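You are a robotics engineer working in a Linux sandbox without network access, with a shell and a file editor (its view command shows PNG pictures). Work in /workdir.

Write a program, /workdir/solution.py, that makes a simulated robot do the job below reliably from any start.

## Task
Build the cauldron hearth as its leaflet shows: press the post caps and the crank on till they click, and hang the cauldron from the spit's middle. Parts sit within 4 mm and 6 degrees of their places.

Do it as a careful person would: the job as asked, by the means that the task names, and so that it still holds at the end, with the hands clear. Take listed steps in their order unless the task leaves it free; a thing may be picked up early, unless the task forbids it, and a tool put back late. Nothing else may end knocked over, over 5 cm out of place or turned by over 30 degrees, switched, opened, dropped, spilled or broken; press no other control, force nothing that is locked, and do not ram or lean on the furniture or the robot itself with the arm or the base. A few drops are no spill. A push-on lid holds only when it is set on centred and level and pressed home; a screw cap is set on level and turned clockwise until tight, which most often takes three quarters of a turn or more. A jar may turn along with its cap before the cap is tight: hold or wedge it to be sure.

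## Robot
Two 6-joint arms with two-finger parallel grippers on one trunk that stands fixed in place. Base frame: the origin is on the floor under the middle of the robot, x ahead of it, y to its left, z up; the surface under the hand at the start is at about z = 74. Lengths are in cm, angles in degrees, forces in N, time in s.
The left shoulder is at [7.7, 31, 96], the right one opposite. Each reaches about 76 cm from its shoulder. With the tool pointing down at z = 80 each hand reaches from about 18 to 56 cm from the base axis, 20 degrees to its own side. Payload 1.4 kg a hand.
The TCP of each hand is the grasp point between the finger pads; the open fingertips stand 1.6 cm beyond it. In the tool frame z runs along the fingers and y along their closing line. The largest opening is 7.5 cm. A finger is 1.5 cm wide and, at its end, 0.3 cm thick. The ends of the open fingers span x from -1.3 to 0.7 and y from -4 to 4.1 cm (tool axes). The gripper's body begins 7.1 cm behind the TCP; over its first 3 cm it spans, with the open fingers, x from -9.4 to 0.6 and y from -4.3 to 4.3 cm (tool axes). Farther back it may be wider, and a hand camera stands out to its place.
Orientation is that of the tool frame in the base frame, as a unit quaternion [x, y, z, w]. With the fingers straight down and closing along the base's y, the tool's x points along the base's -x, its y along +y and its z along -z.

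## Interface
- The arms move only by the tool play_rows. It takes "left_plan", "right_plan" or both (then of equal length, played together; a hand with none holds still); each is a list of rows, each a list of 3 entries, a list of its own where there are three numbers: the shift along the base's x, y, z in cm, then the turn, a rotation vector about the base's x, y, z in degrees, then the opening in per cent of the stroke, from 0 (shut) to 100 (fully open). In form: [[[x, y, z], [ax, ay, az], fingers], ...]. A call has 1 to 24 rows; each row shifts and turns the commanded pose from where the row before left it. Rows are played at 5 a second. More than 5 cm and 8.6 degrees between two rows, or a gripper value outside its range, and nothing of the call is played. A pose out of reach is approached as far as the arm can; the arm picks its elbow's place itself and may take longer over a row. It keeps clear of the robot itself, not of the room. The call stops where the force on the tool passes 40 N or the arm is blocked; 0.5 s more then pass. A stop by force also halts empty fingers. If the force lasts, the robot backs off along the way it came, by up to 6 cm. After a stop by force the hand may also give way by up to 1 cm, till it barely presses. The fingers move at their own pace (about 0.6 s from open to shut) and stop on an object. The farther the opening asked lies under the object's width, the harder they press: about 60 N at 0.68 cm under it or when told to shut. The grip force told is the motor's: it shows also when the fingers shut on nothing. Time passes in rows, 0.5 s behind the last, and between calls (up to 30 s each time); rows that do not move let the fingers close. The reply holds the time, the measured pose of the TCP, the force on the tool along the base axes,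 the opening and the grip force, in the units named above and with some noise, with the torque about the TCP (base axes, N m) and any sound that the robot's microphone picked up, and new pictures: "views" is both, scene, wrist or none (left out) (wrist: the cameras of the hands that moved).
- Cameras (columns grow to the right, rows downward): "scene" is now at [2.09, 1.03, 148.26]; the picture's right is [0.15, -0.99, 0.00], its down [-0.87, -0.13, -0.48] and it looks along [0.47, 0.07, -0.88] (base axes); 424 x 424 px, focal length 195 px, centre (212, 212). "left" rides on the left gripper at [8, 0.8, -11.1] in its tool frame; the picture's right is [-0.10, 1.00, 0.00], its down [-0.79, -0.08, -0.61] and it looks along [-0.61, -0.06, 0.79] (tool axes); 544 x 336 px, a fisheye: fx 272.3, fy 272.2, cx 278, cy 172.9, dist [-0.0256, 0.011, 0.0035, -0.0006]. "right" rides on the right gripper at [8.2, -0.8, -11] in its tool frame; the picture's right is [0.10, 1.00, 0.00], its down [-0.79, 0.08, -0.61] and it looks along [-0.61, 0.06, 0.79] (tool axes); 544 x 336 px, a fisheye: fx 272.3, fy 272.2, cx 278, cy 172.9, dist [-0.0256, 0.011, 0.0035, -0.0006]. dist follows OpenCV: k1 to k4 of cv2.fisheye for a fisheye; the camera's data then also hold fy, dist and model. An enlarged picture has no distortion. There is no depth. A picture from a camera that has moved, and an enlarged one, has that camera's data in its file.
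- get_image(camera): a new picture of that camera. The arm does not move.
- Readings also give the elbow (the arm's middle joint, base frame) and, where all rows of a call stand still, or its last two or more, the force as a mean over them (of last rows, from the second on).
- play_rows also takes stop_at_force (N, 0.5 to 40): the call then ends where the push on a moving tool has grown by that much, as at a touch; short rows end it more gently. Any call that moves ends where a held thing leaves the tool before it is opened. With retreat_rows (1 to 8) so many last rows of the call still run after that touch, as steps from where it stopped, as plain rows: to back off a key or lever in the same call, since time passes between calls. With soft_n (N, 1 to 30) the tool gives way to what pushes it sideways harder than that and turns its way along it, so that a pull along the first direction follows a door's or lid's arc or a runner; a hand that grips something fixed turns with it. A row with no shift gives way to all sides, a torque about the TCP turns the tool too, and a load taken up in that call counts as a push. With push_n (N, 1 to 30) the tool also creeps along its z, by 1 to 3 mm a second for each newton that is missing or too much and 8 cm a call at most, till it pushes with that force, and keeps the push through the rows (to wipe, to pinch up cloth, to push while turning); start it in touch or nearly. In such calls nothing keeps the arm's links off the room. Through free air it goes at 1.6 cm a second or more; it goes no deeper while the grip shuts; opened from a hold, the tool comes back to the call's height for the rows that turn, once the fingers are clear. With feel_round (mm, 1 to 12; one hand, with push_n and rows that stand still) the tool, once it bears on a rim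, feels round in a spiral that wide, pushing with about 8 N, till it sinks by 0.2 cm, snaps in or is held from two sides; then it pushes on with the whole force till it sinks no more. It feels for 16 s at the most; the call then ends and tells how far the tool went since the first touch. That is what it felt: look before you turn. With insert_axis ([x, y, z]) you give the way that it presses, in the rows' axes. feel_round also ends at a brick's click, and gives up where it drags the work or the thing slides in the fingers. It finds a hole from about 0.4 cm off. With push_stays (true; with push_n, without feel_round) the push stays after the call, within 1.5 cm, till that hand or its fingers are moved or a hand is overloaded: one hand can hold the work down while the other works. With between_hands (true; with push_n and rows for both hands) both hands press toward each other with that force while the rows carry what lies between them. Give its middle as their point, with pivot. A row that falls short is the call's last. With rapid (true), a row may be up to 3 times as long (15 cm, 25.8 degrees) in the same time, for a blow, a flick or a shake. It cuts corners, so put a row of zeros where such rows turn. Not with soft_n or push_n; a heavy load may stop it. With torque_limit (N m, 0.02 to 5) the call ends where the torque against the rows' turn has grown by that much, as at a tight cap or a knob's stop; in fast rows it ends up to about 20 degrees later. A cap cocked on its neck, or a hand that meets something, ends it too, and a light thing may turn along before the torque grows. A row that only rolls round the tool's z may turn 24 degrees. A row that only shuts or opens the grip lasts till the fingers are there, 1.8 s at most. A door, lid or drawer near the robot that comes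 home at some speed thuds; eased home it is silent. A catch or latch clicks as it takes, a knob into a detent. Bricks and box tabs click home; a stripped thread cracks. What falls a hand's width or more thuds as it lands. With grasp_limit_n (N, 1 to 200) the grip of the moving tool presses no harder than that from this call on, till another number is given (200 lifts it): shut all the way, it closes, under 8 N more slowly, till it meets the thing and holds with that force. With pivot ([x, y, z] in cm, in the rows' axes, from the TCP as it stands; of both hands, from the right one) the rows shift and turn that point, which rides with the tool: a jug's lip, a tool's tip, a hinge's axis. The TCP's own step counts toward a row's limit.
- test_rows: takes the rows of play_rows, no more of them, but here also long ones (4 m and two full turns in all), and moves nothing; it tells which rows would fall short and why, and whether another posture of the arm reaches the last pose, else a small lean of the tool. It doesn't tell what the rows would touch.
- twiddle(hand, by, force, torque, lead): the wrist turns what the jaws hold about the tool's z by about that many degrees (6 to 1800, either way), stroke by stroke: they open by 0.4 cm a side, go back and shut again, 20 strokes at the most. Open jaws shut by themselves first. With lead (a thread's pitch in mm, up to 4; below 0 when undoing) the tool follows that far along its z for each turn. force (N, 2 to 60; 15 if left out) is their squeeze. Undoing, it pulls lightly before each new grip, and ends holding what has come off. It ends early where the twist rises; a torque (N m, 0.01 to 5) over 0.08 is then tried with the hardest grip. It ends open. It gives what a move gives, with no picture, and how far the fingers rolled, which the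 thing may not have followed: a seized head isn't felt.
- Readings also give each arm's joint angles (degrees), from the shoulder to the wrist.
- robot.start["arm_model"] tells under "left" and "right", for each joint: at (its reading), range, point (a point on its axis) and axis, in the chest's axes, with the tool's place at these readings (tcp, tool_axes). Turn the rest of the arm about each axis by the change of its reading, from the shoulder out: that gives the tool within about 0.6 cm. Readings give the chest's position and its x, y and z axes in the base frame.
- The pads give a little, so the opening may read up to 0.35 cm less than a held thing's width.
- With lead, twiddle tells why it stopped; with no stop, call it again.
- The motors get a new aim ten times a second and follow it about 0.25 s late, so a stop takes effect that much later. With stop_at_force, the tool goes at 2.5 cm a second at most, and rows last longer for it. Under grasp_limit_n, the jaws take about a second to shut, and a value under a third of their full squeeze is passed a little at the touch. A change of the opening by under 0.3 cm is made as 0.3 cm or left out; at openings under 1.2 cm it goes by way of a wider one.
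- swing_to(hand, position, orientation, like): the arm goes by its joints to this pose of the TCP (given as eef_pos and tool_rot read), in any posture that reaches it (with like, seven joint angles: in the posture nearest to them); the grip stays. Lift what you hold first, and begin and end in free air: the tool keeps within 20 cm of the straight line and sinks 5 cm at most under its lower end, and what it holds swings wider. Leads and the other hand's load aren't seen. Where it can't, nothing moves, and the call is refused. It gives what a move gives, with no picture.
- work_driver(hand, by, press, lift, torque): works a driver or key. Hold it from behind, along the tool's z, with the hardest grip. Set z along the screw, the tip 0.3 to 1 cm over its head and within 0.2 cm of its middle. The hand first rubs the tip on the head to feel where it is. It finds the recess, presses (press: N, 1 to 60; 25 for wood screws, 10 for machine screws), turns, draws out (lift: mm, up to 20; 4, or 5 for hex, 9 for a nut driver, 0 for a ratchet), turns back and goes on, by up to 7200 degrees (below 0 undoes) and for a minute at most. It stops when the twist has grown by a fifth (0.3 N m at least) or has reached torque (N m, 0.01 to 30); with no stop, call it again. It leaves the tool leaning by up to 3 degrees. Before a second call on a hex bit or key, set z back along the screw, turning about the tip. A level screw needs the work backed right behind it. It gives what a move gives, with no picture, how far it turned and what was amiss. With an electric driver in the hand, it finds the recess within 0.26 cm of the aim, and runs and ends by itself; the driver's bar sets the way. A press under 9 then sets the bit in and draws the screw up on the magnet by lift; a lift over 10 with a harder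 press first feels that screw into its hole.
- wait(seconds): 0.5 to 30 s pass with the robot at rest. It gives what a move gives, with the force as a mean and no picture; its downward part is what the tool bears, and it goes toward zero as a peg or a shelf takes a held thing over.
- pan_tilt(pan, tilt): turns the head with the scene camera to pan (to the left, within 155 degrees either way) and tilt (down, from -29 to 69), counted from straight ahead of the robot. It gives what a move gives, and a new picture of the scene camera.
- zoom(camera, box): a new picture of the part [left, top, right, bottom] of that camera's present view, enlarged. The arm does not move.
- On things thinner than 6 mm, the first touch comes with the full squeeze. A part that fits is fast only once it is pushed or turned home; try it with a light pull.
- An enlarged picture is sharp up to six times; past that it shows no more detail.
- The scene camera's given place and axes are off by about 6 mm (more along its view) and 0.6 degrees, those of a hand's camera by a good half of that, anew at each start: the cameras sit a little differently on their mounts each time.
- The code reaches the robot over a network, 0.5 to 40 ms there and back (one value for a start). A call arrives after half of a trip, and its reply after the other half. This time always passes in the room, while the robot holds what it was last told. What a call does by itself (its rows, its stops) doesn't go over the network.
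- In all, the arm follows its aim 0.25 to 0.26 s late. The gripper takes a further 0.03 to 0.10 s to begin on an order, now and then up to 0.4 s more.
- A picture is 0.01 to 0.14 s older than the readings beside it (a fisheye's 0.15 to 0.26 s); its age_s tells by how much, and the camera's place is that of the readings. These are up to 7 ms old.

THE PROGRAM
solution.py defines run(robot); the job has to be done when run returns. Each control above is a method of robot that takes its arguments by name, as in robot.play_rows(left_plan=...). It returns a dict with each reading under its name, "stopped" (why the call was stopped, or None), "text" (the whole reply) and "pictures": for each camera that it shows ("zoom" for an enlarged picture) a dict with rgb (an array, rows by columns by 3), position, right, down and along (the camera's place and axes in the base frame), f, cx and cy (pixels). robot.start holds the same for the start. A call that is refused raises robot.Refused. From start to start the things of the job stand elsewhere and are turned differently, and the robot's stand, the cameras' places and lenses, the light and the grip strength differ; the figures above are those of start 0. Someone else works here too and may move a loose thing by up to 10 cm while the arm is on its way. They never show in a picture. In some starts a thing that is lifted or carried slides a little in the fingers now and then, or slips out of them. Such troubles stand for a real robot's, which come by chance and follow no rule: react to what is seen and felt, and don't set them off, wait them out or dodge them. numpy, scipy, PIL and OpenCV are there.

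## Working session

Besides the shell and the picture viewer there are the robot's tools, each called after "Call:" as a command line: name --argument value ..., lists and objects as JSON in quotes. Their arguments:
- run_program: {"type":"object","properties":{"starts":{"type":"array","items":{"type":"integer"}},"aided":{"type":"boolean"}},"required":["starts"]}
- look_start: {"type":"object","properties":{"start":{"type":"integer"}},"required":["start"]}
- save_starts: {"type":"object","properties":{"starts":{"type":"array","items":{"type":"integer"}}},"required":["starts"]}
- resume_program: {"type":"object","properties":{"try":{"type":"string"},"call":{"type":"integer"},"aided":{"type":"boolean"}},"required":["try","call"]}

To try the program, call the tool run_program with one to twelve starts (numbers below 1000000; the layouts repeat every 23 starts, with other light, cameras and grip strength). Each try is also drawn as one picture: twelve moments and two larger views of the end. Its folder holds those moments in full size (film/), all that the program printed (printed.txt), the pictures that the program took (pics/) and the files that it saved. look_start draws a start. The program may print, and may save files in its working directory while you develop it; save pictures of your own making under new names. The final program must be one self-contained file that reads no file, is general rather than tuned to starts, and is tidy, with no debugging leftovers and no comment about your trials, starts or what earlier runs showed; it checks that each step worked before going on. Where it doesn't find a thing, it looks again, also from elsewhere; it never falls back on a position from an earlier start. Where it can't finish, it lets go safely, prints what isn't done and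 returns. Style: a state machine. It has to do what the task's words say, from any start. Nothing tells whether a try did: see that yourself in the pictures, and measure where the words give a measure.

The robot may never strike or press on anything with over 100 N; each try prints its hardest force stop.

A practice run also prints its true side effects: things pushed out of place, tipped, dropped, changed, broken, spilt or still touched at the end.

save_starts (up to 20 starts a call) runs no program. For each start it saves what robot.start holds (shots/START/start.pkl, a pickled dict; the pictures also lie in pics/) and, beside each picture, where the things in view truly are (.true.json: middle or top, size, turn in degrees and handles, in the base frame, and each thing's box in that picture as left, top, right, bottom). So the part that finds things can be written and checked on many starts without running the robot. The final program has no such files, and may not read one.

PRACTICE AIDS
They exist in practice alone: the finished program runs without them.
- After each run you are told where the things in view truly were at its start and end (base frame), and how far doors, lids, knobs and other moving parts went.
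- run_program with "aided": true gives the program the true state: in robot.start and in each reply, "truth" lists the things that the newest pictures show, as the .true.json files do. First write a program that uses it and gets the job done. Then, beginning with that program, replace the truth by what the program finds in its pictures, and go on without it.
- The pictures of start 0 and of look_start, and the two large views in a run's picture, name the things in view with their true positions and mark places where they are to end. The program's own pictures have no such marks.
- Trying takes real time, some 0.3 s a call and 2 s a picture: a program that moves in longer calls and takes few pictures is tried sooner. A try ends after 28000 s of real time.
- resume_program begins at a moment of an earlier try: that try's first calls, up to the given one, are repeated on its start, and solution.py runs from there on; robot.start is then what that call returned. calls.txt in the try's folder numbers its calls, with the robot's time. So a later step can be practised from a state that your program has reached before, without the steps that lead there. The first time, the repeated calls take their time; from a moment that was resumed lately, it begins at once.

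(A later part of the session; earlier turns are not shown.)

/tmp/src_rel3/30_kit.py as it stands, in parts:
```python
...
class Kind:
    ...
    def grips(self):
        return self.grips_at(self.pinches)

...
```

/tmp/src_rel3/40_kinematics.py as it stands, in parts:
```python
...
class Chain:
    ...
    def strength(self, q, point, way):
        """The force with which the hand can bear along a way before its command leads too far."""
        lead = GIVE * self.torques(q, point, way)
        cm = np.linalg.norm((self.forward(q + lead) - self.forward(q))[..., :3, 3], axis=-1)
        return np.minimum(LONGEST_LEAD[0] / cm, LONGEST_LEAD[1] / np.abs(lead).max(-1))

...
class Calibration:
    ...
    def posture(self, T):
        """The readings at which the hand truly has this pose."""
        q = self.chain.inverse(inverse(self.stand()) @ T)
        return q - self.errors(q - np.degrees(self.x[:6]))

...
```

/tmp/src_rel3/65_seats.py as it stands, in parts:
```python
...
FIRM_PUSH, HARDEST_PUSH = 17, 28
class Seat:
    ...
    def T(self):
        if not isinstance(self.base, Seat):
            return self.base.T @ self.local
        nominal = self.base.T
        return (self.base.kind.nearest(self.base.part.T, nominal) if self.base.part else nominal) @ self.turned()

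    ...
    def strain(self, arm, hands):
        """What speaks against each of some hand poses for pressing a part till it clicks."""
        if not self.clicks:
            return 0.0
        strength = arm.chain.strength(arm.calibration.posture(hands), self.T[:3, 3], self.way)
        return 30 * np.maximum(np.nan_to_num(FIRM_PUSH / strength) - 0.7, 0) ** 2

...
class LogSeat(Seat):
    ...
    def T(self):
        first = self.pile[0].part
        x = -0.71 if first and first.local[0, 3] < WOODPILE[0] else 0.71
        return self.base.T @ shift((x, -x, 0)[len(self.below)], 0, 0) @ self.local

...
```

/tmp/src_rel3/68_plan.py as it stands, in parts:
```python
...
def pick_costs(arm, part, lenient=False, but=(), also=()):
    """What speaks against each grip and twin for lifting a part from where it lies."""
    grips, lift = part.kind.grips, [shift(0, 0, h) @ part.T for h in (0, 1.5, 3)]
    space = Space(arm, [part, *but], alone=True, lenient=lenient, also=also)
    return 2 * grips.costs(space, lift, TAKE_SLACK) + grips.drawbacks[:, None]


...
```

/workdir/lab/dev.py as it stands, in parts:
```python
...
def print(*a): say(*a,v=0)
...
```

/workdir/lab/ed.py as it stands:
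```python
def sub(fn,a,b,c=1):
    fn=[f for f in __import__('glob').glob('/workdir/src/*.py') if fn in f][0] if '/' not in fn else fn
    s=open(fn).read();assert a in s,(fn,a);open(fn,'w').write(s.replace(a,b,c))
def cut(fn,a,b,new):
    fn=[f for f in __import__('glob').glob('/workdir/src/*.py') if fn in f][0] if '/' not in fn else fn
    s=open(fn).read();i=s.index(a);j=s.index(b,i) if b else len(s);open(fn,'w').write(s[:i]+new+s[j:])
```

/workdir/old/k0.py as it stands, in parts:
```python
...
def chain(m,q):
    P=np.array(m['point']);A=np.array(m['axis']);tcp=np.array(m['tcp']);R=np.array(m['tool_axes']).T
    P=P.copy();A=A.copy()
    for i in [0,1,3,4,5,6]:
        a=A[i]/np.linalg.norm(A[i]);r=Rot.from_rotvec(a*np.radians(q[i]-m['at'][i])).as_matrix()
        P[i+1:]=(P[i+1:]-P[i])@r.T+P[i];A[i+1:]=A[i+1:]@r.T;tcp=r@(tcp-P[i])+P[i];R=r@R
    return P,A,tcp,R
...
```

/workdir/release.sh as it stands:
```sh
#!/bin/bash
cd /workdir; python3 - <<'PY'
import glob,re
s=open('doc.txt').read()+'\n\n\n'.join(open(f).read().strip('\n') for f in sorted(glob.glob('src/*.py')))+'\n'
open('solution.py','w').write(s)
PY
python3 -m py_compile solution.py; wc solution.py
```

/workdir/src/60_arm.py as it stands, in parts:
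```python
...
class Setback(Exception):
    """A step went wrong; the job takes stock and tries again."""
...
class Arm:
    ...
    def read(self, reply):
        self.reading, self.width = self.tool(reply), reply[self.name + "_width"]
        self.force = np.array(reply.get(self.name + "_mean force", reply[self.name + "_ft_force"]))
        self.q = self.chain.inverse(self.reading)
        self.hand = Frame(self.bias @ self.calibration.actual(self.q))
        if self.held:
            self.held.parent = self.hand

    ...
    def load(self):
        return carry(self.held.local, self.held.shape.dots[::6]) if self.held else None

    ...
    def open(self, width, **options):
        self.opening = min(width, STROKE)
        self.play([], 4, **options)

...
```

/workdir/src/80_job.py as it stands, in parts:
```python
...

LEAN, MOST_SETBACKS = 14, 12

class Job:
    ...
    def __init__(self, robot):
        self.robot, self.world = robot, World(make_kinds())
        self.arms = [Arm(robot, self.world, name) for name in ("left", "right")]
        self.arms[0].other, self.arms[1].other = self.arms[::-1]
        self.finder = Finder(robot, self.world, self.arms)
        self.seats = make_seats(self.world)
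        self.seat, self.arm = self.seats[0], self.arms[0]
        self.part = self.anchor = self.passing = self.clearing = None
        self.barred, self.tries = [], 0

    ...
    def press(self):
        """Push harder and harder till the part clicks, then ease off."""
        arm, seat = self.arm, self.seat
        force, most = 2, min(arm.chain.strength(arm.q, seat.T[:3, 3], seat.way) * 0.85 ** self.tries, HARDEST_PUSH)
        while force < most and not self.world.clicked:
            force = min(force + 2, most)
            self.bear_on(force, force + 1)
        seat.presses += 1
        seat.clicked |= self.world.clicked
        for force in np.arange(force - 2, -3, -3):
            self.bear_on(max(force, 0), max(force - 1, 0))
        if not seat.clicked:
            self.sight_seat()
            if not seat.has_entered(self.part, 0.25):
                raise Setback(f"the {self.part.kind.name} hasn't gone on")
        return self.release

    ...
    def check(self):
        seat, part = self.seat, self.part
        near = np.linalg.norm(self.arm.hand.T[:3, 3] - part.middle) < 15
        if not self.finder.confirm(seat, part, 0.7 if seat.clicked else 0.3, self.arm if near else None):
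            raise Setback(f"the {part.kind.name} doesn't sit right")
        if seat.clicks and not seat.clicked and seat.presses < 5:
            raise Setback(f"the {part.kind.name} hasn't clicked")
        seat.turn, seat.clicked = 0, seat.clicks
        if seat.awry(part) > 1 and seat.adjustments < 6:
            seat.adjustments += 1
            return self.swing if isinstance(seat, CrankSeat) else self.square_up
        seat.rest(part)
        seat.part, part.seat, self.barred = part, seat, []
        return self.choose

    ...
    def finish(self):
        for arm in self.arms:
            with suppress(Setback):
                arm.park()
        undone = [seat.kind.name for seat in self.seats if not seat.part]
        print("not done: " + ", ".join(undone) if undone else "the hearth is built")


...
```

Call:
run_program --starts '[199,186]' --aided true

```text
start 199: the program ran to its end; ended at 1199 s after 704 calls; force stops 0; side effects: hs crank is still touched; picture: runs/057_start199/film.png
truly, at the start (base frame, cm): flame light middle [39.2, 29.9, 76.8], turned -166.0 degrees; fire ring middle [44.4, 43.0, 75.6], turned 83.0 degrees; forked post middle [61.1, 42.0, 83.0], turned -90.0 degrees; forked post middle [61.1, 36.2, 83.0], turned 0.0 degrees; spit bar middle [49.8, -18.0, 76.5], turned -90.0 degrees; big spit gear middle [60.3, -11.9, 77.4], turned 180.0 degrees; little spit gear middle [60.3, -6.4, 76.6], turned 180.0 degrees; hook cauldron middle [55.1, 29.7, 79.9], turned 43.0 degrees; fire log middle [39.5, 21.5, 75.6], turned 178.0 degrees; fire log middle [39.5, 12.0, 75.6], turned 178.0 degrees; fire log middle [39.5, 2.5, 75.6], turned 178.0 degrees; little pumpkin middle [44.0, -6.5, 77.2], turned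 -123.0 degrees; little toadstool middle [37.8, -11.5, 77.4], turned -177.0 degrees; post cap middle [61.1, 48.1, 74.8], turned -102.0 degrees; post cap middle [44.4, 29.5, 76.0], turned -108.0 degrees; spit crank middle [52.2, -9.0, 75.7], turned 0.0 degrees
truly, at the end (base frame, cm): flame light middle [56.0, 12.0, 78.4], turned 162.0 degrees; fire ring middle [56.0, 11.9, 77.8], turned 90.0 degrees; forked post middle [56.0, 4.5, 83.6], turned -90.0 degrees; forked post middle [56.1, 19.5, 83.6], turned -90.0 degrees; spit bar middle [56.0, 11.7, 90.1], turned 0.0 degrees; big spit gear middle [56.0, 3.0, 90.0], turned 0.0 degrees; little spit gear middle [56.0, 2.2, 90.0], turned 0.0 degrees; hook cauldron middle [42.2, 5.7, 79.9], turned 16.0 degrees; fire log middle [49.6, 18.6, 77.8], turned 111.0 degrees; fire log middle [48.1, 18.5, 77.8], turned 0.0 degrees; fire log middle [48.9, 18.5, 78.9], turned 177.0 degrees; little pumpkin middle [48.8, 3.0, 77.8], turned -112.0 degrees; little toadstool middle [48.4, 9.1, 78.0], turned -151.0 degrees; post cap middle [56.0, 4.5, 91.9], turned -90.0 degrees; post cap middle [56.1, 19.5, 91.9], turned -89.0 degrees; spit crank middle [57.0, -4.2, 91.1], turned 0.0 degrees
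573 setback: the cap hasn't clicked

start 186: the program ran to its end; ended at 1098 s after 643 calls; force stops 0; side effects: hs crank is still touched; picture: runs/057_start186/film.png
truly, at the start (base frame, cm): flame light middle [33.4, 23.5, 76.8], turned 179.0 degrees; fire ring middle [63.9, 41.0, 74.7], turned 42.0 degrees; forked post middle [56.1, 37.0, 83.0], turned -90.0 degrees; forked post middle [56.1, 31.2, 83.0], turned 0.0 degrees; spit bar middle [44.8, -23.0, 76.5], turned -90.0 degrees; big spit gear middle [55.3, -16.9, 77.4], turned 180.0 degrees; little spit gear middle [55.3, -11.4, 76.6], turned 180.0 degrees; hook cauldron middle [40.3, 26.7, 79.9], turned 78.0 degrees; fire log middle [34.5, 16.5, 75.6], turned 176.0 degrees; fire log middle [34.5, 7.0, 75.6], turned 176.0 degrees; fire log middle [34.5, -2.5, 75.6], turned 176.0 degrees; little pumpkin middle [32.8, -10.6, 77.2], turned -132.0 degrees; little toadstool middle [40.8, -17.8, 77.4], turned 93.0 degrees; post cap middle [42.0, 35.8, 76.0], turned 6.0 degrees; post cap middle [27.2, 29.5, 74.8], turned 171.0 degrees; spit crank middle [47.2, -14.0, 75.7], turned 0.0 degrees
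truly, at the end (base frame, cm): flame light middle [51.0, 7.0, 78.4], turned -152.0 degrees; fire ring middle [51.1, 7.0, 77.8], turned 60.0 degrees; forked post middle [51.1, -0.5, 83.6], turned -90.0 degrees; forked post middle [51.1, 14.5, 83.6], turned -90.0 degrees; spit bar middle [51.1, 6.7, 90.1], turned 0.0 degrees; big spit gear middle [51.1, -2.0, 90.0], turned 0.0 degrees; little spit gear middle [51.1, -2.9, 90.0], turned 2.0 degrees; hook cauldron middle [40.3, 26.7, 79.9], turned 78.0 degrees; fire log middle [44.6, 13.4, 77.8], turned 18.0 degrees; fire log middle [43.1, 13.4, 77.8], turned 0.0 degrees; fire log middle [43.9, 13.5, 78.9], turned 2.0 degrees; little pumpkin middle [43.9, -2.0, 77.8], turned -128.0 degrees; little toadstool middle [43.5, 4.0, 78.0], turned 105.0 degrees; post cap middle [51.1, 14.5, 91.9], turned -91.0 degrees; post cap middle [51.1, -0.5, 91.9], turned -90.0 degrees; spit crank middle [52.2, -9.2, 91.2], turned 0.0 degrees
```

```bash
cd /workdir && cp old/release_4.py solution.py; f=runs/057_start199/full.txt; a=$(grep -n "plan cap" $f | head -1 | cut -d: -f1); b=$(grep -n "plan big gear" $f | head -1 | cut -d: -f1); sed -n "${a},${b}p" $f | grep -v "^[0-9]* see\|guess" | cut -c1-130 | awk '/ at /{ if (last ~ /push/ || inpress) {inpress=1; print} ; next} {last=$0; inpress=0; print}' | head -110; sed -n 1,16p src/40_kinematics.py
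```

```text
448 plan cap left w 2.00 pad [-0.1 0. 1.3] z [0.3 -0.1 -0.9] off 3.00
460 - pick 9s
462 - carry 3s
471 - insert 6s
474 - push 4s
475 at [0. -0.08 -0.01] [-0.4 -0.1 0.1] F [1.7 -0.8 5.3] w 1.91
476 at [-0.06 -0.1 -0.07] [-0.2 0.3 0.2] F [1. -0.2 6.4] w 1.91
477 at [-0.18 -0.14 -0.15] [-0.4 0.4 0.2] F [-1.7 0.4 6.7] w 1.91
478 at [-0.17 -0.17 -0.22] [-0.4 0.3 0.1] F [-0.4 0.8 9.4] w 1.91
479 at [-0.29 -0.18 -0.26] [-0.5 0.3 0.2] F [-0.4 0. 10.6] w 1.91
480 at [-0.32 -0.17 -0.3] [-0.5 0.7 0.3] F [0.8 -0.1 13.6] w 1.91
481 > heard: snap
487 - press 17s
490 - release 2s
491 miss [-0.03 0.04 0.92]
491 placed cap miss [-0.03 0.04 0.92] true off [0. 0. -0.] 455s
491 - choose 0s
491 - pick 1s
502 - clear_away 8s
510 - set_down 35s
510 - choose 0s
510 plan cap left w 2.80 pad [-0. 0.1 0.4] z [0.2 0.7 -0.7] off 3.00
521 - pick 10s
522 - carry 2s
539 - hand_over 22s
541 - carry 4s
554 - insert 8s
557 - push 4s
558 at [0.04 0.07 -0.03] [0.1 -0.1 -0.1] F [0.6 0.5 4.3] w 1.91
559 at [0.02 0.09 -0.16] [0.2 0.1 0.1] F [-0.4 -0.5 6.5] w 1.91
560 at [-0.06 0.08 -0.24] [0. 0.3 -0.1] F [-1. -0.8 7.8] w 1.91
561 at [-0.06 0.13 -0.35] [0.2 0.2 0.1] F [-0.7 -0.6 9.8] w 1.91
562 at [-0.03 0.15 -0.51] [0.2 0.3 0.1] F [-1.3 -1. 12.2] w 1.91
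563 at [-0.07 0.21 -0.57] [0.4 0.1 0.] F [-1.4 -0.9 12.5] w 1.91
564 at [0.12 0.25 -0.44] [0.7 -0.4 -0.1] F [-0. 0.5 11.4] w 1.91
565 at [0.23 0.2 -0.25] [0.6 -0.6 -0.2] F [-0.2 -0.1 8.2] w 1.91
566 at [0.17 0.03 -0.1] [0.4 -0.6 -0.2] F [0.2 0.5 5.] w 1.91
567 at [0.07 -0.05 0.06] [0.2 -0.6 -0.3] F [-0.5 -0.4 2.1] w 1.91
568 at [0.07 -0.04 0.33] [-0. -0.4 -0.3] F [-0.1 0.2 0.] w 1.91
569 - press 15s
572 - release 2s
573 miss [0.12 0.04 0.13]
573 setback: the cap hasn't clicked
578 - recover 5s
578 - choose 0s
578 plan cap left w 2.80 pad [0. -0.2 1.3] z [-0. -0.6 -0.8] off 3.00
588 - pick 9s
591 - push 4s
592 at [0. -0.01 -0.04] [0.3 0.2 -0.3] F [-2.1 0. 3.3] w 2.74
593 at [-0.01 -0. -0.18] [0.4 0.3 -0.3] F [-1.6 0.4 5.1] w 2.74
594 at [0.03 -0.15 -0.26] [0.1 0.2 -0.5] F [1.5 -0.2 8.4] w 2.74
595 at [-0.1 -0.19 -0.36] [-0.3 0.8 -0.2] F [1.3 0. 10.4] w 2.74
596 at [-0.17 -0.18 -0.44] [-0.3 1.2 -0.1] F [-1.2 0.2 11.] w 2.74
597 > heard: snap
602 - press 15s
605 - release 2s
606 miss [0.05 0.17 1.98]
606 placed cap miss [0.05 0.17 1.98] true off [-0.2 -0.1 -0.] 602s
606 - choose 0s
606 plan big gear right w 5.03 pad [0.3 0. 0.5] z [0.3 0.2 -1.] off 4.50
# ---------------------------------------------------------------- kinematics

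DOWN = np.diag([-1.0, 1.0, -1.0])
WRIST = np.array([-4.4, 0.0, -16.63])
UPPER_ARM, FOREARM, WRIST_LINK = 26.4, np.array([24.5, 0.0, 6.0]), 7.4
JOINT_AXES = np.array([EZ, EY, EY, EY, EX, EZ])
CROSS = np.cross(np.eye(3), JOINT_AXES[:, None])
SQUARE = np.array([0.0, 0.0, 90.0, 90.0, 90.0, 0.0])
LOWEST = np.array([-148.0, -88.0, 2.0, -88.0, 2.0, -118.0])
HIGHEST = np.array([173.0, 118.0, 175.0, 88.0, 178.0, 118.0])
# How far (degrees) each joint trails its command by friction, and for each N m of load.
DRAG = np.array([0.12, 0.3, 0.06, 0.08, 0.14, 0.12])
GIVE = np.degrees(1 / np.array([80, 80, 80, 11, 11, 10]))
# The arm counts as blocked when its command leads by more than this (cm at the tool, degrees at a joint).
LONGEST_LEAD = 10.8, 14.0
```

```bash
cd /workdir && grep -n "    def costs" -A32 src/65_seats.py | head -60; grep -n "^def plan_pick" -B14 -A26 src/68_plan.py; ls runs/057_start199/ck | tr '\n' ' '
```

```text
103:    def costs(self, grips, space):
104-        """For each grip the least that speaks against it here, and the turn and the twin that go with that."""
105-        costs, finger_first = [], np.abs(grips.poses[..., :3, 1] @ self.local_way) > 0.9
106-        for self.turn, drawback in self.turns:
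107-            drawback += self.strain(space.arm, self.T @ grips.poses) + np.where(finger_first, np.inf, 0)
108-            costs.append(grips.costs(space, self.course(), LEAVE_SLACK, self.watch()) + drawback)
109-        best = np.hstack(costs).argmin(1)
110-        return np.hstack(costs).min(1), np.array(self.turns)[best // costs[0].shape[1], 0], best % costs[0].shape[1]
111-
112-
113-class LogSeat(Seat):
114-    """A log may roll between the pins till the second lies beside it; the third goes on both."""
115-
116-    def __init__(self, kind, slab, pile):
117-        z, depth = (1.91, 0.5) if len(pile) == 2 else (0.7, 1.9)
118-        super().__init__(kind, slab, pose(ALONG_Y, (*WOODPILE, z)), depth, 5.5 - z, way=EY, push=1.0)
119-        self.pile, self.below, self.entry = pile, pile[:], max(self.entry, 0.9)
120-
121-    @property
122-    def bases(self):
123-        return [seat.part for seat in self.below]
124-
125-    @property
126-    def T(self):
127-        first = self.pile[0].part
128-        x = -0.71 if first and first.local[0, 3] < WOODPILE[0] else 0.71
129-        return self.base.T @ shift((x, -x, 0)[len(self.below)], 0, 0) @ self.local
130-
131-    def guesses(self, part):
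132-        return super().guesses(part) if self.below else [self.base.T @ shift(x, 0, 0) @ self.local for x in (0.7, 0, -0.7)]
133-
134-    def holds(self, part, slack=0.3):
135-        x, y, z = np.abs(part.local[:3, 3] - carry(inverse(self.base.T), self.T[:3, 3]))
--
189:    def costs(self, grips, space):
190-        cost, turns, twins = super().costs(grips, space)
191-        return cost + (np.inf if space.arm.side > 0 else 0), turns, twins
192-
193-    def guesses(self, part):
194-        return [part.T @ pose(R) for R in spins(15)]
195-
196-    def holds(self, part, slack=0.3):
197-        """Whether it is on, whichever way it points."""
198-        short, beside, _ = self.miss(part)
199-        return np.hypot(max(short, 0), beside) < slack and angle(part.T[:3, 2], self.way) < 17 * slack
200-
201-    def awry(self, part):
202-        return gap(part.T, self.T)[1] / 3.5
203-
204-    def arc(self, part, share):
205-        """The crank's poses while it is turned for a share of the way till it hangs down."""
206-        R = self.T[:3, :3].T @ part.T[:3, :3]
207-        degrees = np.degrees(np.arctan2(R[1, 0], R[0, 0]))
208-        return [self.T @ pose(turn(EZ, degrees * (1 - k))) for k in np.linspace(0, share, 7)]
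209-
210-
211-class HookSeat(Seat):
212-    """The cauldron, held by its hook, is let down beside the spit and drawn up to it."""
213-
214-    # From the seat outward: the x and z of the spit's axis in the cauldron's frame.
1-# ---------------------------------------------------------------- plans
2-
3-def pick_costs(arm, part, lenient=False, but=(), also=()):
4-    """What speaks against each grip and twin for lifting a part from where it lies."""
5-    grips, lift = part.kind.grips, [shift(0, 0, h) @ part.T for h in (0, 1.5, 3)]
6-    space = Space(arm, [part, *but], alone=True, lenient=lenient, also=also)
7-    return 2 * grips.costs(space, lift, TAKE_SLACK) + grips.drawbacks[:, None]
8-
9-
10:def plan_pick(arms, part, seat, barred, lenient):
11-    """The arm, the grip and its twin with which a part is best taken to its seat; None if there are none.
12-
13-    On its way the part may be passed to the other hand, or set down and taken anew.
14-    barred are the hand poses that have been tried in vain."""
15-    grips, picks, places, plans = part.kind.grips, {}, {}, []
16-    for arm in arms:
17-        picks[arm] = pick_costs(arm, part, lenient)
18-        if seat.has_entered(part):
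19-            picks[arm] += 3 * seat.strain(arm, part.T @ grips.poses)
20-        for T in barred:
21-            picks[arm] += 6 * (np.abs(part.T @ grips.poses - T).max((2, 3)) < 0.6)
22-        places[arm] = seat.costs(grips, Space(arm, [part], alone=True, lenient=lenient))[0]
23-    anew = min(cost.min() for cost in places.values()) + SET_DOWN_COST * (1 + len(barred)) + grips.lay_costs
24-    for arm in arms:
25-        total = picks[arm].min(1) + np.minimum(places[arm], anew)
26-        plans.append((total.min(), arm, total.argmin()))
27-    for arm in arms:
28-        if picks[arm].min() + places[arm.other].min() + PASSING_COST < min(plan[0] for plan in plans):
29-            passing = Handover(arm, grips, picks[arm].min(1), arm.other, grips, places[arm.other] + grips.drawbacks)
30-            plans.append((passing.cost + PASSING_COST, arm, passing.give))
31-    cost, arm, k = min(plans, key=lambda plan: plan[0])
32-    return (arm, k, picks[arm][k].argmin()) if np.isfinite(cost) else None
33-
34-
35-def cheapest(costs):
36-    """Of the costs that each arm has for each grip and twin: the least, and that arm, grip and twin."""
0053_inspect.pkl 0083_choose.pkl 0098_carry.pkl 0100_insert.pkl 0138_push.pkl 0145_choose.pkl 0155_carry.pkl 0157_insert.pkl 0173_push.pkl 0181_choose.pkl 0191_carry.pkl 0193_insert.pkl 0202_push.pkl 0212_choose.pkl 0223_carry.pkl 0225_insert.pkl 0237_push.pkl 0245_choose.pkl 0257_carry.pkl 0259_insert.pkl 0270_push.pkl 0277_choose.pkl 0287_carry.pkl 0289_insert.pkl 0301_push.pkl 0308_choose.pkl 0319_carry.pkl 0321_insert.pkl 0333_push.pkl 0340_choose.pkl 0352_carry.pkl 0355_insert.pkl 0369_push.pkl 0377_choose.pkl 0387_carry.pkl 0389_insert.pkl 0403_push.pkl 0411_choose.pkl 0423_carry.pkl 0426_insert.pkl 0440_push.pkl 0448_choose.pkl 0460_carry.pkl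 0462_insert.pkl 0471_push.pkl 0491_choose.pkl 0510_choose.pkl 0521_carry.pkl 0539_carry.pkl 0541_insert.pkl 0554_push.pkl 0573_recover.pkl 0578_choose.pkl 0588_push.pkl 0606_choose.pkl 0618_carry.pkl 0621_insert.pkl 0630_push.pkl 0638_choose.pkl 0651_carry.pkl 0668_carry.pkl 0670_insert.pkl 0684_push.pkl 0691_choose.pkl 0702_carry.pkl 
```

```bash
cd /workdir && sed -n 92,102p src/65_seats.py; cat > /tmp/t.py <<'EOF'
exec(open('/workdir/lab/d.py').read())
job,_,_,_=load('/workdir/runs/057_start199/ck/0578_choose.pkl',None,K)
for seat in job.seats[10:12]:
  part=seat.part or job.part;G=part.kind.grips
  for arm in job.arms:
    c=pick_costs(arm,part);T=part.T@G.poses;ok=np.isfinite(c)
    if not ok.any(): print(arm.name,'none');continue
    q=arm.calibration.posture(T[ok]);s=arm.chain.strength(q,seat.T[:3,3],seat.way);tot=c[ok]+3*seat.strain(arm,T)[ok]
    print(seat.T[:3,3],arm.name,ok.sum(),'strength pct',np.percentile(s,[0,50,90,100]))
    for i in np.argsort(tot)[:6]: print('    cost %.1f pick %.1f strength %.1f'%(tot[i],c[ok][i],s[i]),T[ok][i][:3,2].round(1),T[ok][i][:3,1].round(1))
    i=s.argmax();print('    strongest: cost %.1f pick %.1f strength %.1f'%(tot[i],c[ok][i],s[i]),T[ok][i][:3,2].round(1))
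EOF
python3 /tmp/t.py; for r in runs/0[345]*_start*/full.txt; do awk -v r=$r '/ at /{F=$0} /heard: snap/{print r, prev} {if ($0 ~ / at /) prev=$0}' $r; done | grep -v "w 1.5\|w 1.4" | sed 's/.*F \[//; s/\].*//' | awk '{print $3}' | sort -n | awk '{a[NR]=$1} END{print NR, a[1],a[int(NR*.1)],a[int(NR*.5)],a[int(NR*.9)],a[NR]}'
```

```text
        axes, limit = self.T[:3, :3], np.array([cm, np.radians(degrees)])
        part.T = nudge(T, (np.clip(twist(part.T, T).reshape(2, 3) @ axes, -limit, limit) @ axes.T).ravel())
        part.doubt = spread(np.minimum(cm, 0.3), np.minimum(degrees, 5), part.parent.T[:3, :3].T @ axes)

    def strain(self, arm, hands):
        """What speaks against each of some hand poses for pressing a part till it clicks."""
        if not self.clicks:
            return 0.0
        strength = arm.chain.strength(arm.calibration.posture(hands), self.T[:3, 3], self.way)
        return 30 * np.maximum(np.nan_to_num(FIRM_PUSH / strength) - 0.7, 0) ** 2

0 [56.84 19.55 90.79] left 17 strength pct [10.61 11.34 19.04 21.71]
0 cost 9.9 pick 9.3 strength 21.7 [0.3 0. -0.9] [-0. 1. 0.]
0 cost 10.1 pick 9.5 strength 21.6 [0.3 0. -0.9] [-0. 1. 0.]
0 cost 13.1 pick 5.9 strength 17.3 [0.5 0. -0.9] [-0. 1. 0.]
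0 cost 15.6 pick 8.3 strength 17.3 [0.5 0. -0.9] [-0. 1. 0.]
0 cost 27.2 pick 6.2 strength 14.4 [0.6 0. -0.8] [-0. 1. 0.]
0 cost 30.9 pick 9.7 strength 14.3 [0.6 0. -0.8] [-0. 1. 0.]
0 strongest: cost 9.9 pick 9.3 strength 21.7 [0.3 0. -0.9]
0 [56.84 19.55 90.79] right 6 strength pct [10.29 10.34 10.37 10.38]
0 cost 88.1 pick 7.6 strength 10.3 [1. 0. -0.] [-0. 1. 0.]
0 cost 88.3 pick 8.5 strength 10.4 [1. 0. 0.2] [-0. 1. 0.]
0 cost 88.9 pick 9.1 strength 10.4 [1. 0. -0.] [-0. 1. 0.]
0 cost 89.1 pick 9.9 strength 10.4 [1. 0. 0.2] [-0. 1. 0.]
0 cost 89.3 pick 7.8 strength 10.3 [1. 0. -0.] [-0. 1. 0.]
0 cost 89.4 pick 8.6 strength 10.3 [1. 0. 0.2] [-0. 1. 0.]
0 strongest: cost 89.1 pick 9.9 strength 10.4 [1. 0. 0.2]
0 [56.81 4.66 90.79] left 22 strength pct [11.26 11.74 15.89 16.12]
0 cost 20.9 pick 9.4 strength 16.1 [-0. -0.6 -0.8] [-1. 0. -0.]
0 cost 20.9 pick 9.5 strength 16.1 [-0. -0.6 -0.8] [-1. 0. -0.]
0 cost 22.2 pick 10.9 strength 16.1 [-0. -0.6 -0.8] [-1. 0. -0.]
0 cost 28.0 pick 5.7 strength 14.2 [0.6 -0. -0.8] [0. 1. -0.]
0 cost 28.1 pick 5.6 strength 14.2 [0.6 -0. -0.8] [0. 1. -0.]
0 cost 29.5 pick 6.8 strength 14.1 [0.6 -0. -0.8] [0. 1. -0.]
0 strongest: cost 22.2 pick 10.9 strength 16.1 [-0. -0.6 -0.8]
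0 [56.81 4.66 90.79] right 34 strength pct [11.27 13.25 14.21 14.32]
0 cost 25.5 pick 3.6 strength 14.2 [0. 1. -0.] [-1. 0. -0.]
0 cost 25.9 pick 3.1 strength 14.1 [0. 1. -0.] [-1. 0. -0.]
0 cost 26.0 pick 4.1 strength 14.2 [0. 1. -0.] [-1. 0. -0.]
0 cost 26.4 pick 3.6 strength 14.1 [0. 1. -0.] [-1. 0. -0.]
0 cost 26.5 pick 5.1 strength 14.3 [0. 1. -0.] [-1. 0. -0.]
0 cost 27.0 pick 5.6 strength 14.3 [0. 1. -0.] [-1. 0. -0.]
0 strongest: cost 26.5 pick 5.1 strength 14.3 [0. 1. -0.]
144 8.8 11.2 12.6 13.9 14.8
```

```bash
cd /workdir && cat > /tmp/e.py <<'EOF'
exec(open('/workdir/lab/ed.py').read())
sub('68_','picks[arm] += 3 * seat.strain(arm, part.T @ grips.poses)','picks[arm] += (2 + 2 * seat.presses) * seat.strain(arm, part.T @ grips.poses)')
sub('80_','''        force, most = 2, min(arm.chain.strength(arm.q, seat.T[:3, 3], seat.way) * 0.85 ** self.tries, HARDEST_PUSH)
''','''        share = 0.85 ** self.tries + 0.015 * seat.presses
        force, most = 2, min(share * arm.chain.strength(arm.q, seat.T[:3, 3], seat.way), HARDEST_PUSH)
''')
sub('80_','''        if seat.clicks and not seat.clicked and seat.presses < 5:
            raise Setback(f"the {part.kind.name} hasn't clicked")
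''','''        if seat.clicks and not seat.clicked:
            if seat.presses < MOST_PRESSES:
                raise Setback(f"the {part.kind.name} hasn't clicked")
            self.unheard.append(seat)
''')
sub('80_','LEAN, MOST_SETBACKS = 14, 12','LEAN, MOST_SETBACKS, MOST_PRESSES = 14, 12, 7')
sub('80_','self.barred, self.tries = [], 0','self.barred, self.unheard, self.tries = [], [], 0')
sub('80_','''        undone = [seat.kind.name for seat in self.seats if not seat.part]
''','''        undone = [seat.kind.name for seat in self.seats if not seat.part]
        undone += [f"{seat.kind.name} (on, but no click heard)" for seat in self.unheard if seat.part]
''')
EOF
python3 /tmp/e.py; sed -n 37,109p src/68_plan.py; sed -n 146,188p src/65_seats.py; sed -n 214,268p src/65_seats.py
```

```text
    arm = min(costs, key=lambda arm: costs[arm].min())
    return costs[arm].min(), (arm, *np.unravel_index(costs[arm].argmin(), costs[arm].shape))


def plan_removal(arms, part, lenient=False):
    """The cost of taking a part up to lay it elsewhere, and the arm, grip and twin for that."""
    return cheapest({arm: pick_costs(arm, part, lenient) + part.kind.grips.lay_costs[:, None] for arm in arms})


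def plan_clearing(arms, part):
    """A loose part that keeps the hands from another one, and the arm, grip and twin to take it away with; or None."""
    tree, plans = cKDTree(carry(part.T, part.shape.dots)), [(np.inf, None)]
    for other in arms[0].world.parts:
        distance = tree.query(carry(other.T, other.shape.dots))[0].min()
        if other.found and other is not part and not other.seat and distance < 25:
            afterward = min(pick_costs(arm, part, but=[other]).min() for arm in arms)
            cost, plan = plan_removal(arms, other)
            plans.append((cost + min(afterward, SET_DOWN_COST + distance if distance < 8 else np.inf), (other, *plan)))
    return min(plans, key=lambda plan: plan[0])[1]


def plan_rescue(arms, seats):
    """A loose part that the hearth would shut in before its turn, and the arm, grip and twin to move it with; or None."""
    for part in arms[0].world.parts:
        if part.found and not part.seat:
            built = next(seat for seat in seats if seat.kind is part.kind and not seat.part).yet_to_come()
            later = min(pick_costs(arm, part, True, also=built).min() for arm in arms)
            if later > RESCUE_COST:
                cost, plan = plan_removal(arms, part, True)
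                if cost + RESCUE_COST < later:
                    return part, *plan
    return None


def plan_set_down(arm, seat, waiting):
    """The pose in which a hand best lays its part on the board, to be taken to a seat later; None if there is none.

    It leaves room for taking the waiting parts. One that is held badly is moved and turned as little as may be."""
    part, world, rng = arm.held, arm.world, arm.world.rng
    kind, held, now, space = part.kind, part.local, part.T[:3, :3], Space(arm, alone=True)
    levelled = turn_onto(now @ kind.ups[(kind.ups @ now[2]).argmax()], EZ) @ now
    R = [turn(EZ, rng.uniform(0, 360)) @ turn_onto(up, EZ) for up in rng.choice(kind.ups, 10000)]
    R = np.array(R + [turn(EZ, rng.normal(0, 30)) @ U for U in (levelled, levelled, now) * 1000])
    spots = carry(world.slab.T, rng.uniform((-15, -30, 0), (9, 30, 0), (len(R), 3)))
    poses = pose(R, world.drop(kind, R, spots - R @ kind.shape.centre)[0])
    dots = carry(poses, kind.shape.dots[::len(kind.shape.dots) // 40])
    x, y, _ = np.moveaxis(carry(inverse(world.slab.T), dots), -1, 0)
    inside = np.min([np.minimum(v - low, high - v) for v, (low, high) in zip((x, y), BOARD_EDGES)], (0, 2))
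    room = clearance(space.tree, dots, np.zeros(dots.shape[1]), 6.0)
    free = (inside > 1) & (room > 1.2) & (world.level(dots).max(1) < SLAB_TOP + BOARD_Z + 0.1)
    poses, hands = poses[free], poses[free] @ inverse(held)
    fall = np.maximum(-arm.aloft(hands), 0)
    hands[:, 2, 3] += fall
    cost = space.cost(hands, arm.width + LEAVE_SLACK, -0.1) - 0.5 * room[free] + 20 * fall * (1 + fall)
    cost += 2 * (carry(poses, kind.shape.centre)[:, 2] - SLAB_TOP)
    cost += 40 * ((poses[:, 2, :3] @ kind.ups.T).max(1) < 0.999) + 10 * kind.stands * (poses[:, 2, 2] < 0.9)
    cost += (0.2 if arm.holds_well() else 3) * np.array([np.dot(gap(T, arm.hand.T), (0.1, 0.02)) for T in hands])
    cost += space.cost(hands @ shift(0, 0, -arm.grip[1]), arm.width + LEAVE_SLACK, 0.7)
    for other in waiting:
        cost -= 0.2 * np.minimum(np.linalg.norm(poses[:, :3, 3] - other.middle, axis=1), 25)
    choice = sample(cost, 24)
    places = {a: seat.costs(kind.grips, Space(a, [part], alone=True, lenient=True))[0] for a in (arm, arm.other)}
    arm.held = None
    for i in choice:
        part.T = poses[i]
        later = [(pick_costs(a, part, also=seat.yet_to_come()).min(1) + place).min() for a, place in places.items()]
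        cost[i] += min(PASSING_COST + 20, *later)
        for other in waiting:
            cost[i] += min(SET_DOWN_COST, *(pick_costs(a, other).min() for a in places))
    arm.held, part.local = part, held
    return hands[choice[cost[choice].argmin()]] if len(choice) else None




class PostSeat(Seat):
    """A post that is jolted may jam in its socket at a slant, in degrees toward the leaflet."""

    def __init__(self, kind, slab, socket):
        super().__init__(kind, slab, shift(*socket, -HOLE_DEPTH), HOLE_DEPTH, 5.0, lows=rectangle(0.54, 0.72, 0),
                         play=((0.03, 0.03, 0.02), (0.3, 0.2, 1)))
        self.slant = 0.0

    @property
    def T(self):
        return super().T @ pose(turn(EY, self.slant))


class SpitSeat(Seat):
    """The spit lies in the forks as the posts happen to lean."""

    def __init__(self, kind, slab, posts):
        super().__init__(kind, slab, pose(ALONG_Y, (RECESS[0], 0, SPIT_HEIGHT)), 1.4, 4.0, way=EY,
                         play=((0.05, 0.03, 0.3), (0.2, 0.4, 1)))
        self.posts = posts

    @property
    def bases(self):
        return [seat.part for seat in self.posts]

    @property
    def T(self):
        nominal = self.base.T @ self.local
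        if not all(self.bases):
            return nominal
        left, right = (carry(post.T, (0, 0, SPIT_HEIGHT + HOLE_DEPTH)) for post in self.bases)
        return pose(turn_onto(nominal[:3, 2], left - right) @ nominal[:3, :3], (left + right) / 2)


class CrankSeat(Seat):
    """The right hand puts the crank on, turned as it suits, while the left holds the spit by its knob."""

    def __init__(self, *args, **more):
        super().__init__(*args, **more)
        self.entry = 0.62

    # From the seat outward: the x and z of the spit's axis in the cauldron's frame.
    COURSE = ((0.0, 8.25), (0.3, 7.95), (0.9, 7.6), (2.2, 7.6), (4.4, 7.6), (4.4, 4.5), (4.4, -2.0))

    @property
    def T(self):
        """Halfway between the spit's middle and the hearth's, as the spit has play along its axis."""
        T = super().T
        return T @ shift(0, carry(inverse(T), self.base.T[:3, 3])[1] / 2, 0)

    def course(self):
        return [self.T @ shift(-x, 0, HOOK_HEIGHT - z) for x, z in self.COURSE]

    def way_out(self, part):
        course = self.course()
        distances = [self.kind.apart(T, part.T) for T in course]
        return course[max(np.argmin(distances), 1):] if min(distances) < 2.5 else []

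    def watch(self):
        return carry(self.T, self.tip), self.way, self.course()[2]


def make_seats(world):
    """The seats in the order of the leaflet's steps."""
    kinds, slab = world.kinds, world.slab

    def on_slab(name, place, z, depth, stand_off, **more):
        return Seat(kinds[name], slab, shift(*place, z), depth, stand_off, **more)

    def on_spit(sort, name, z, depth, **more):
        return sort(kinds[name], spit, pose(turn(EZ, 90), (0, 0, z)), depth, depth + 2.5, way=EZ, **more)

    logs = []
    for _ in range(3):
        logs.append(LogSeat(kinds["log"], slab, logs))
    rim = circle(0.3, 0, 8)
    posts = [PostSeat(kinds["post"], slab, socket) for socket in SOCKETS]
    spit = SpitSeat(kinds["spit"], slab, posts)
    gear = dict(tip=(0, 0, 0.39), push=1.5, give=0.9, play=((0.04, 0.04, 0.3), (2, 2, 1)))
    hook = inverse(pose(ALONG_Y)) @ pose(turn(EZ, 180), (0, 0, -HOOK_HEIGHT))
    seats = [on_slab("flame", RECESS, -RECESS_DEPTH, RECESS_DEPTH, 4.5),
             on_slab("ring", RECESS, 0, 2.0 - RECESS_DEPTH, 5.5),
             *logs,
             on_slab("toadstool", TOADSTOOL_HOLE, -HOLE_DEPTH, HOLE_DEPTH, 4.5, lows=rim),
             on_slab("pumpkin", PUMPKIN_HOLE, -HOLE_DEPTH, HOLE_DEPTH, 4.5, lows=rim),
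             *posts, spit,
             *[Seat(kinds["cap"], post, shift(0, 0, POST_LENGTH - CAP_DEPTH), CAP_DEPTH, 3.5, clicks=True)
               for post in posts],
             on_spit(Seat, "big gear", -9.23, 2.76, **gear),
             on_spit(Seat, "little gear", -10.03, 1.96, **gear),
             on_spit(CrankSeat, "crank", -10.45, 1.15, push=2.5, clicks=True, play=((0.03, 0.03, 0.1), (0.5, 0.5, 5)),
                     turns=[(a, abs(a) / 45) for a in (0, 45, -45, 90, -90, 135, -135)]),
             HookSeat(kinds["cauldron"], spit, hook, 1.0, 4.0, tip=(0, 0, HOOK_HEIGHT))]
    for i, seat in enumerate(seats):
        seat.earlier = seats[:i]
    return seats
```

```bash
cd /workdir && cat > /tmp/e.py <<'EOF'
exec(open('/workdir/lab/ed.py').read())
sub('68_','(2 + 2 * seat.presses) * seat.strain','3 * max(seat.presses, 1) * seat.strain')
EOF
python3 /tmp/e.py; ./release.sh && python3 lab/unused.py && cp solution.py old/release_5.py && diff old/release_4.py old/release_5.py; rm -rf runs/05[0-2]_*/{see,loc}; df -h /workdir | tail -1
```

```text
  3142  19229 155848 solution.py
local awry {'part'}
long lines []
2343c2343
<             picks[arm] += 3 * seat.strain(arm, part.T @ grips.poses)
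---
>             picks[arm] += 3 * max(seat.presses, 1) * seat.strain(arm, part.T @ grips.poses)
2591c2591
< LEAN, MOST_SETBACKS = 14, 12
---
> LEAN, MOST_SETBACKS, MOST_PRESSES = 14, 12, 7
2605c2605
<         self.barred, self.tries = [], 0
---
>         self.barred, self.unheard, self.tries = [], [], 0
2954c2954,2955
<         force, most = 2, min(arm.chain.strength(arm.q, seat.T[:3, 3], seat.way) * 0.85 ** self.tries, HARDEST_PUSH)
---
>         share = 0.85 ** self.tries + 0.015 * seat.presses
>         force, most = 2, min(share * arm.chain.strength(arm.q, seat.T[:3, 3], seat.way), HARDEST_PUSH)
3010,3011c3011,3014
<         if seat.clicks and not seat.clicked and seat.presses < 5:
<             raise Setback(f"the {part.kind.name} hasn't clicked")
---
>         if seat.clicks and not seat.clicked:
>             if seat.presses < MOST_PRESSES:
>                 raise Setback(f"the {part.kind.name} hasn't clicked")
>             self.unheard.append(seat)
3132a3136
>         undone += [f"{seat.kind.name} (on, but no click heard)" for seat in self.unheard if seat.part]
/dev/vda        252G   36G   46G  44% /
```

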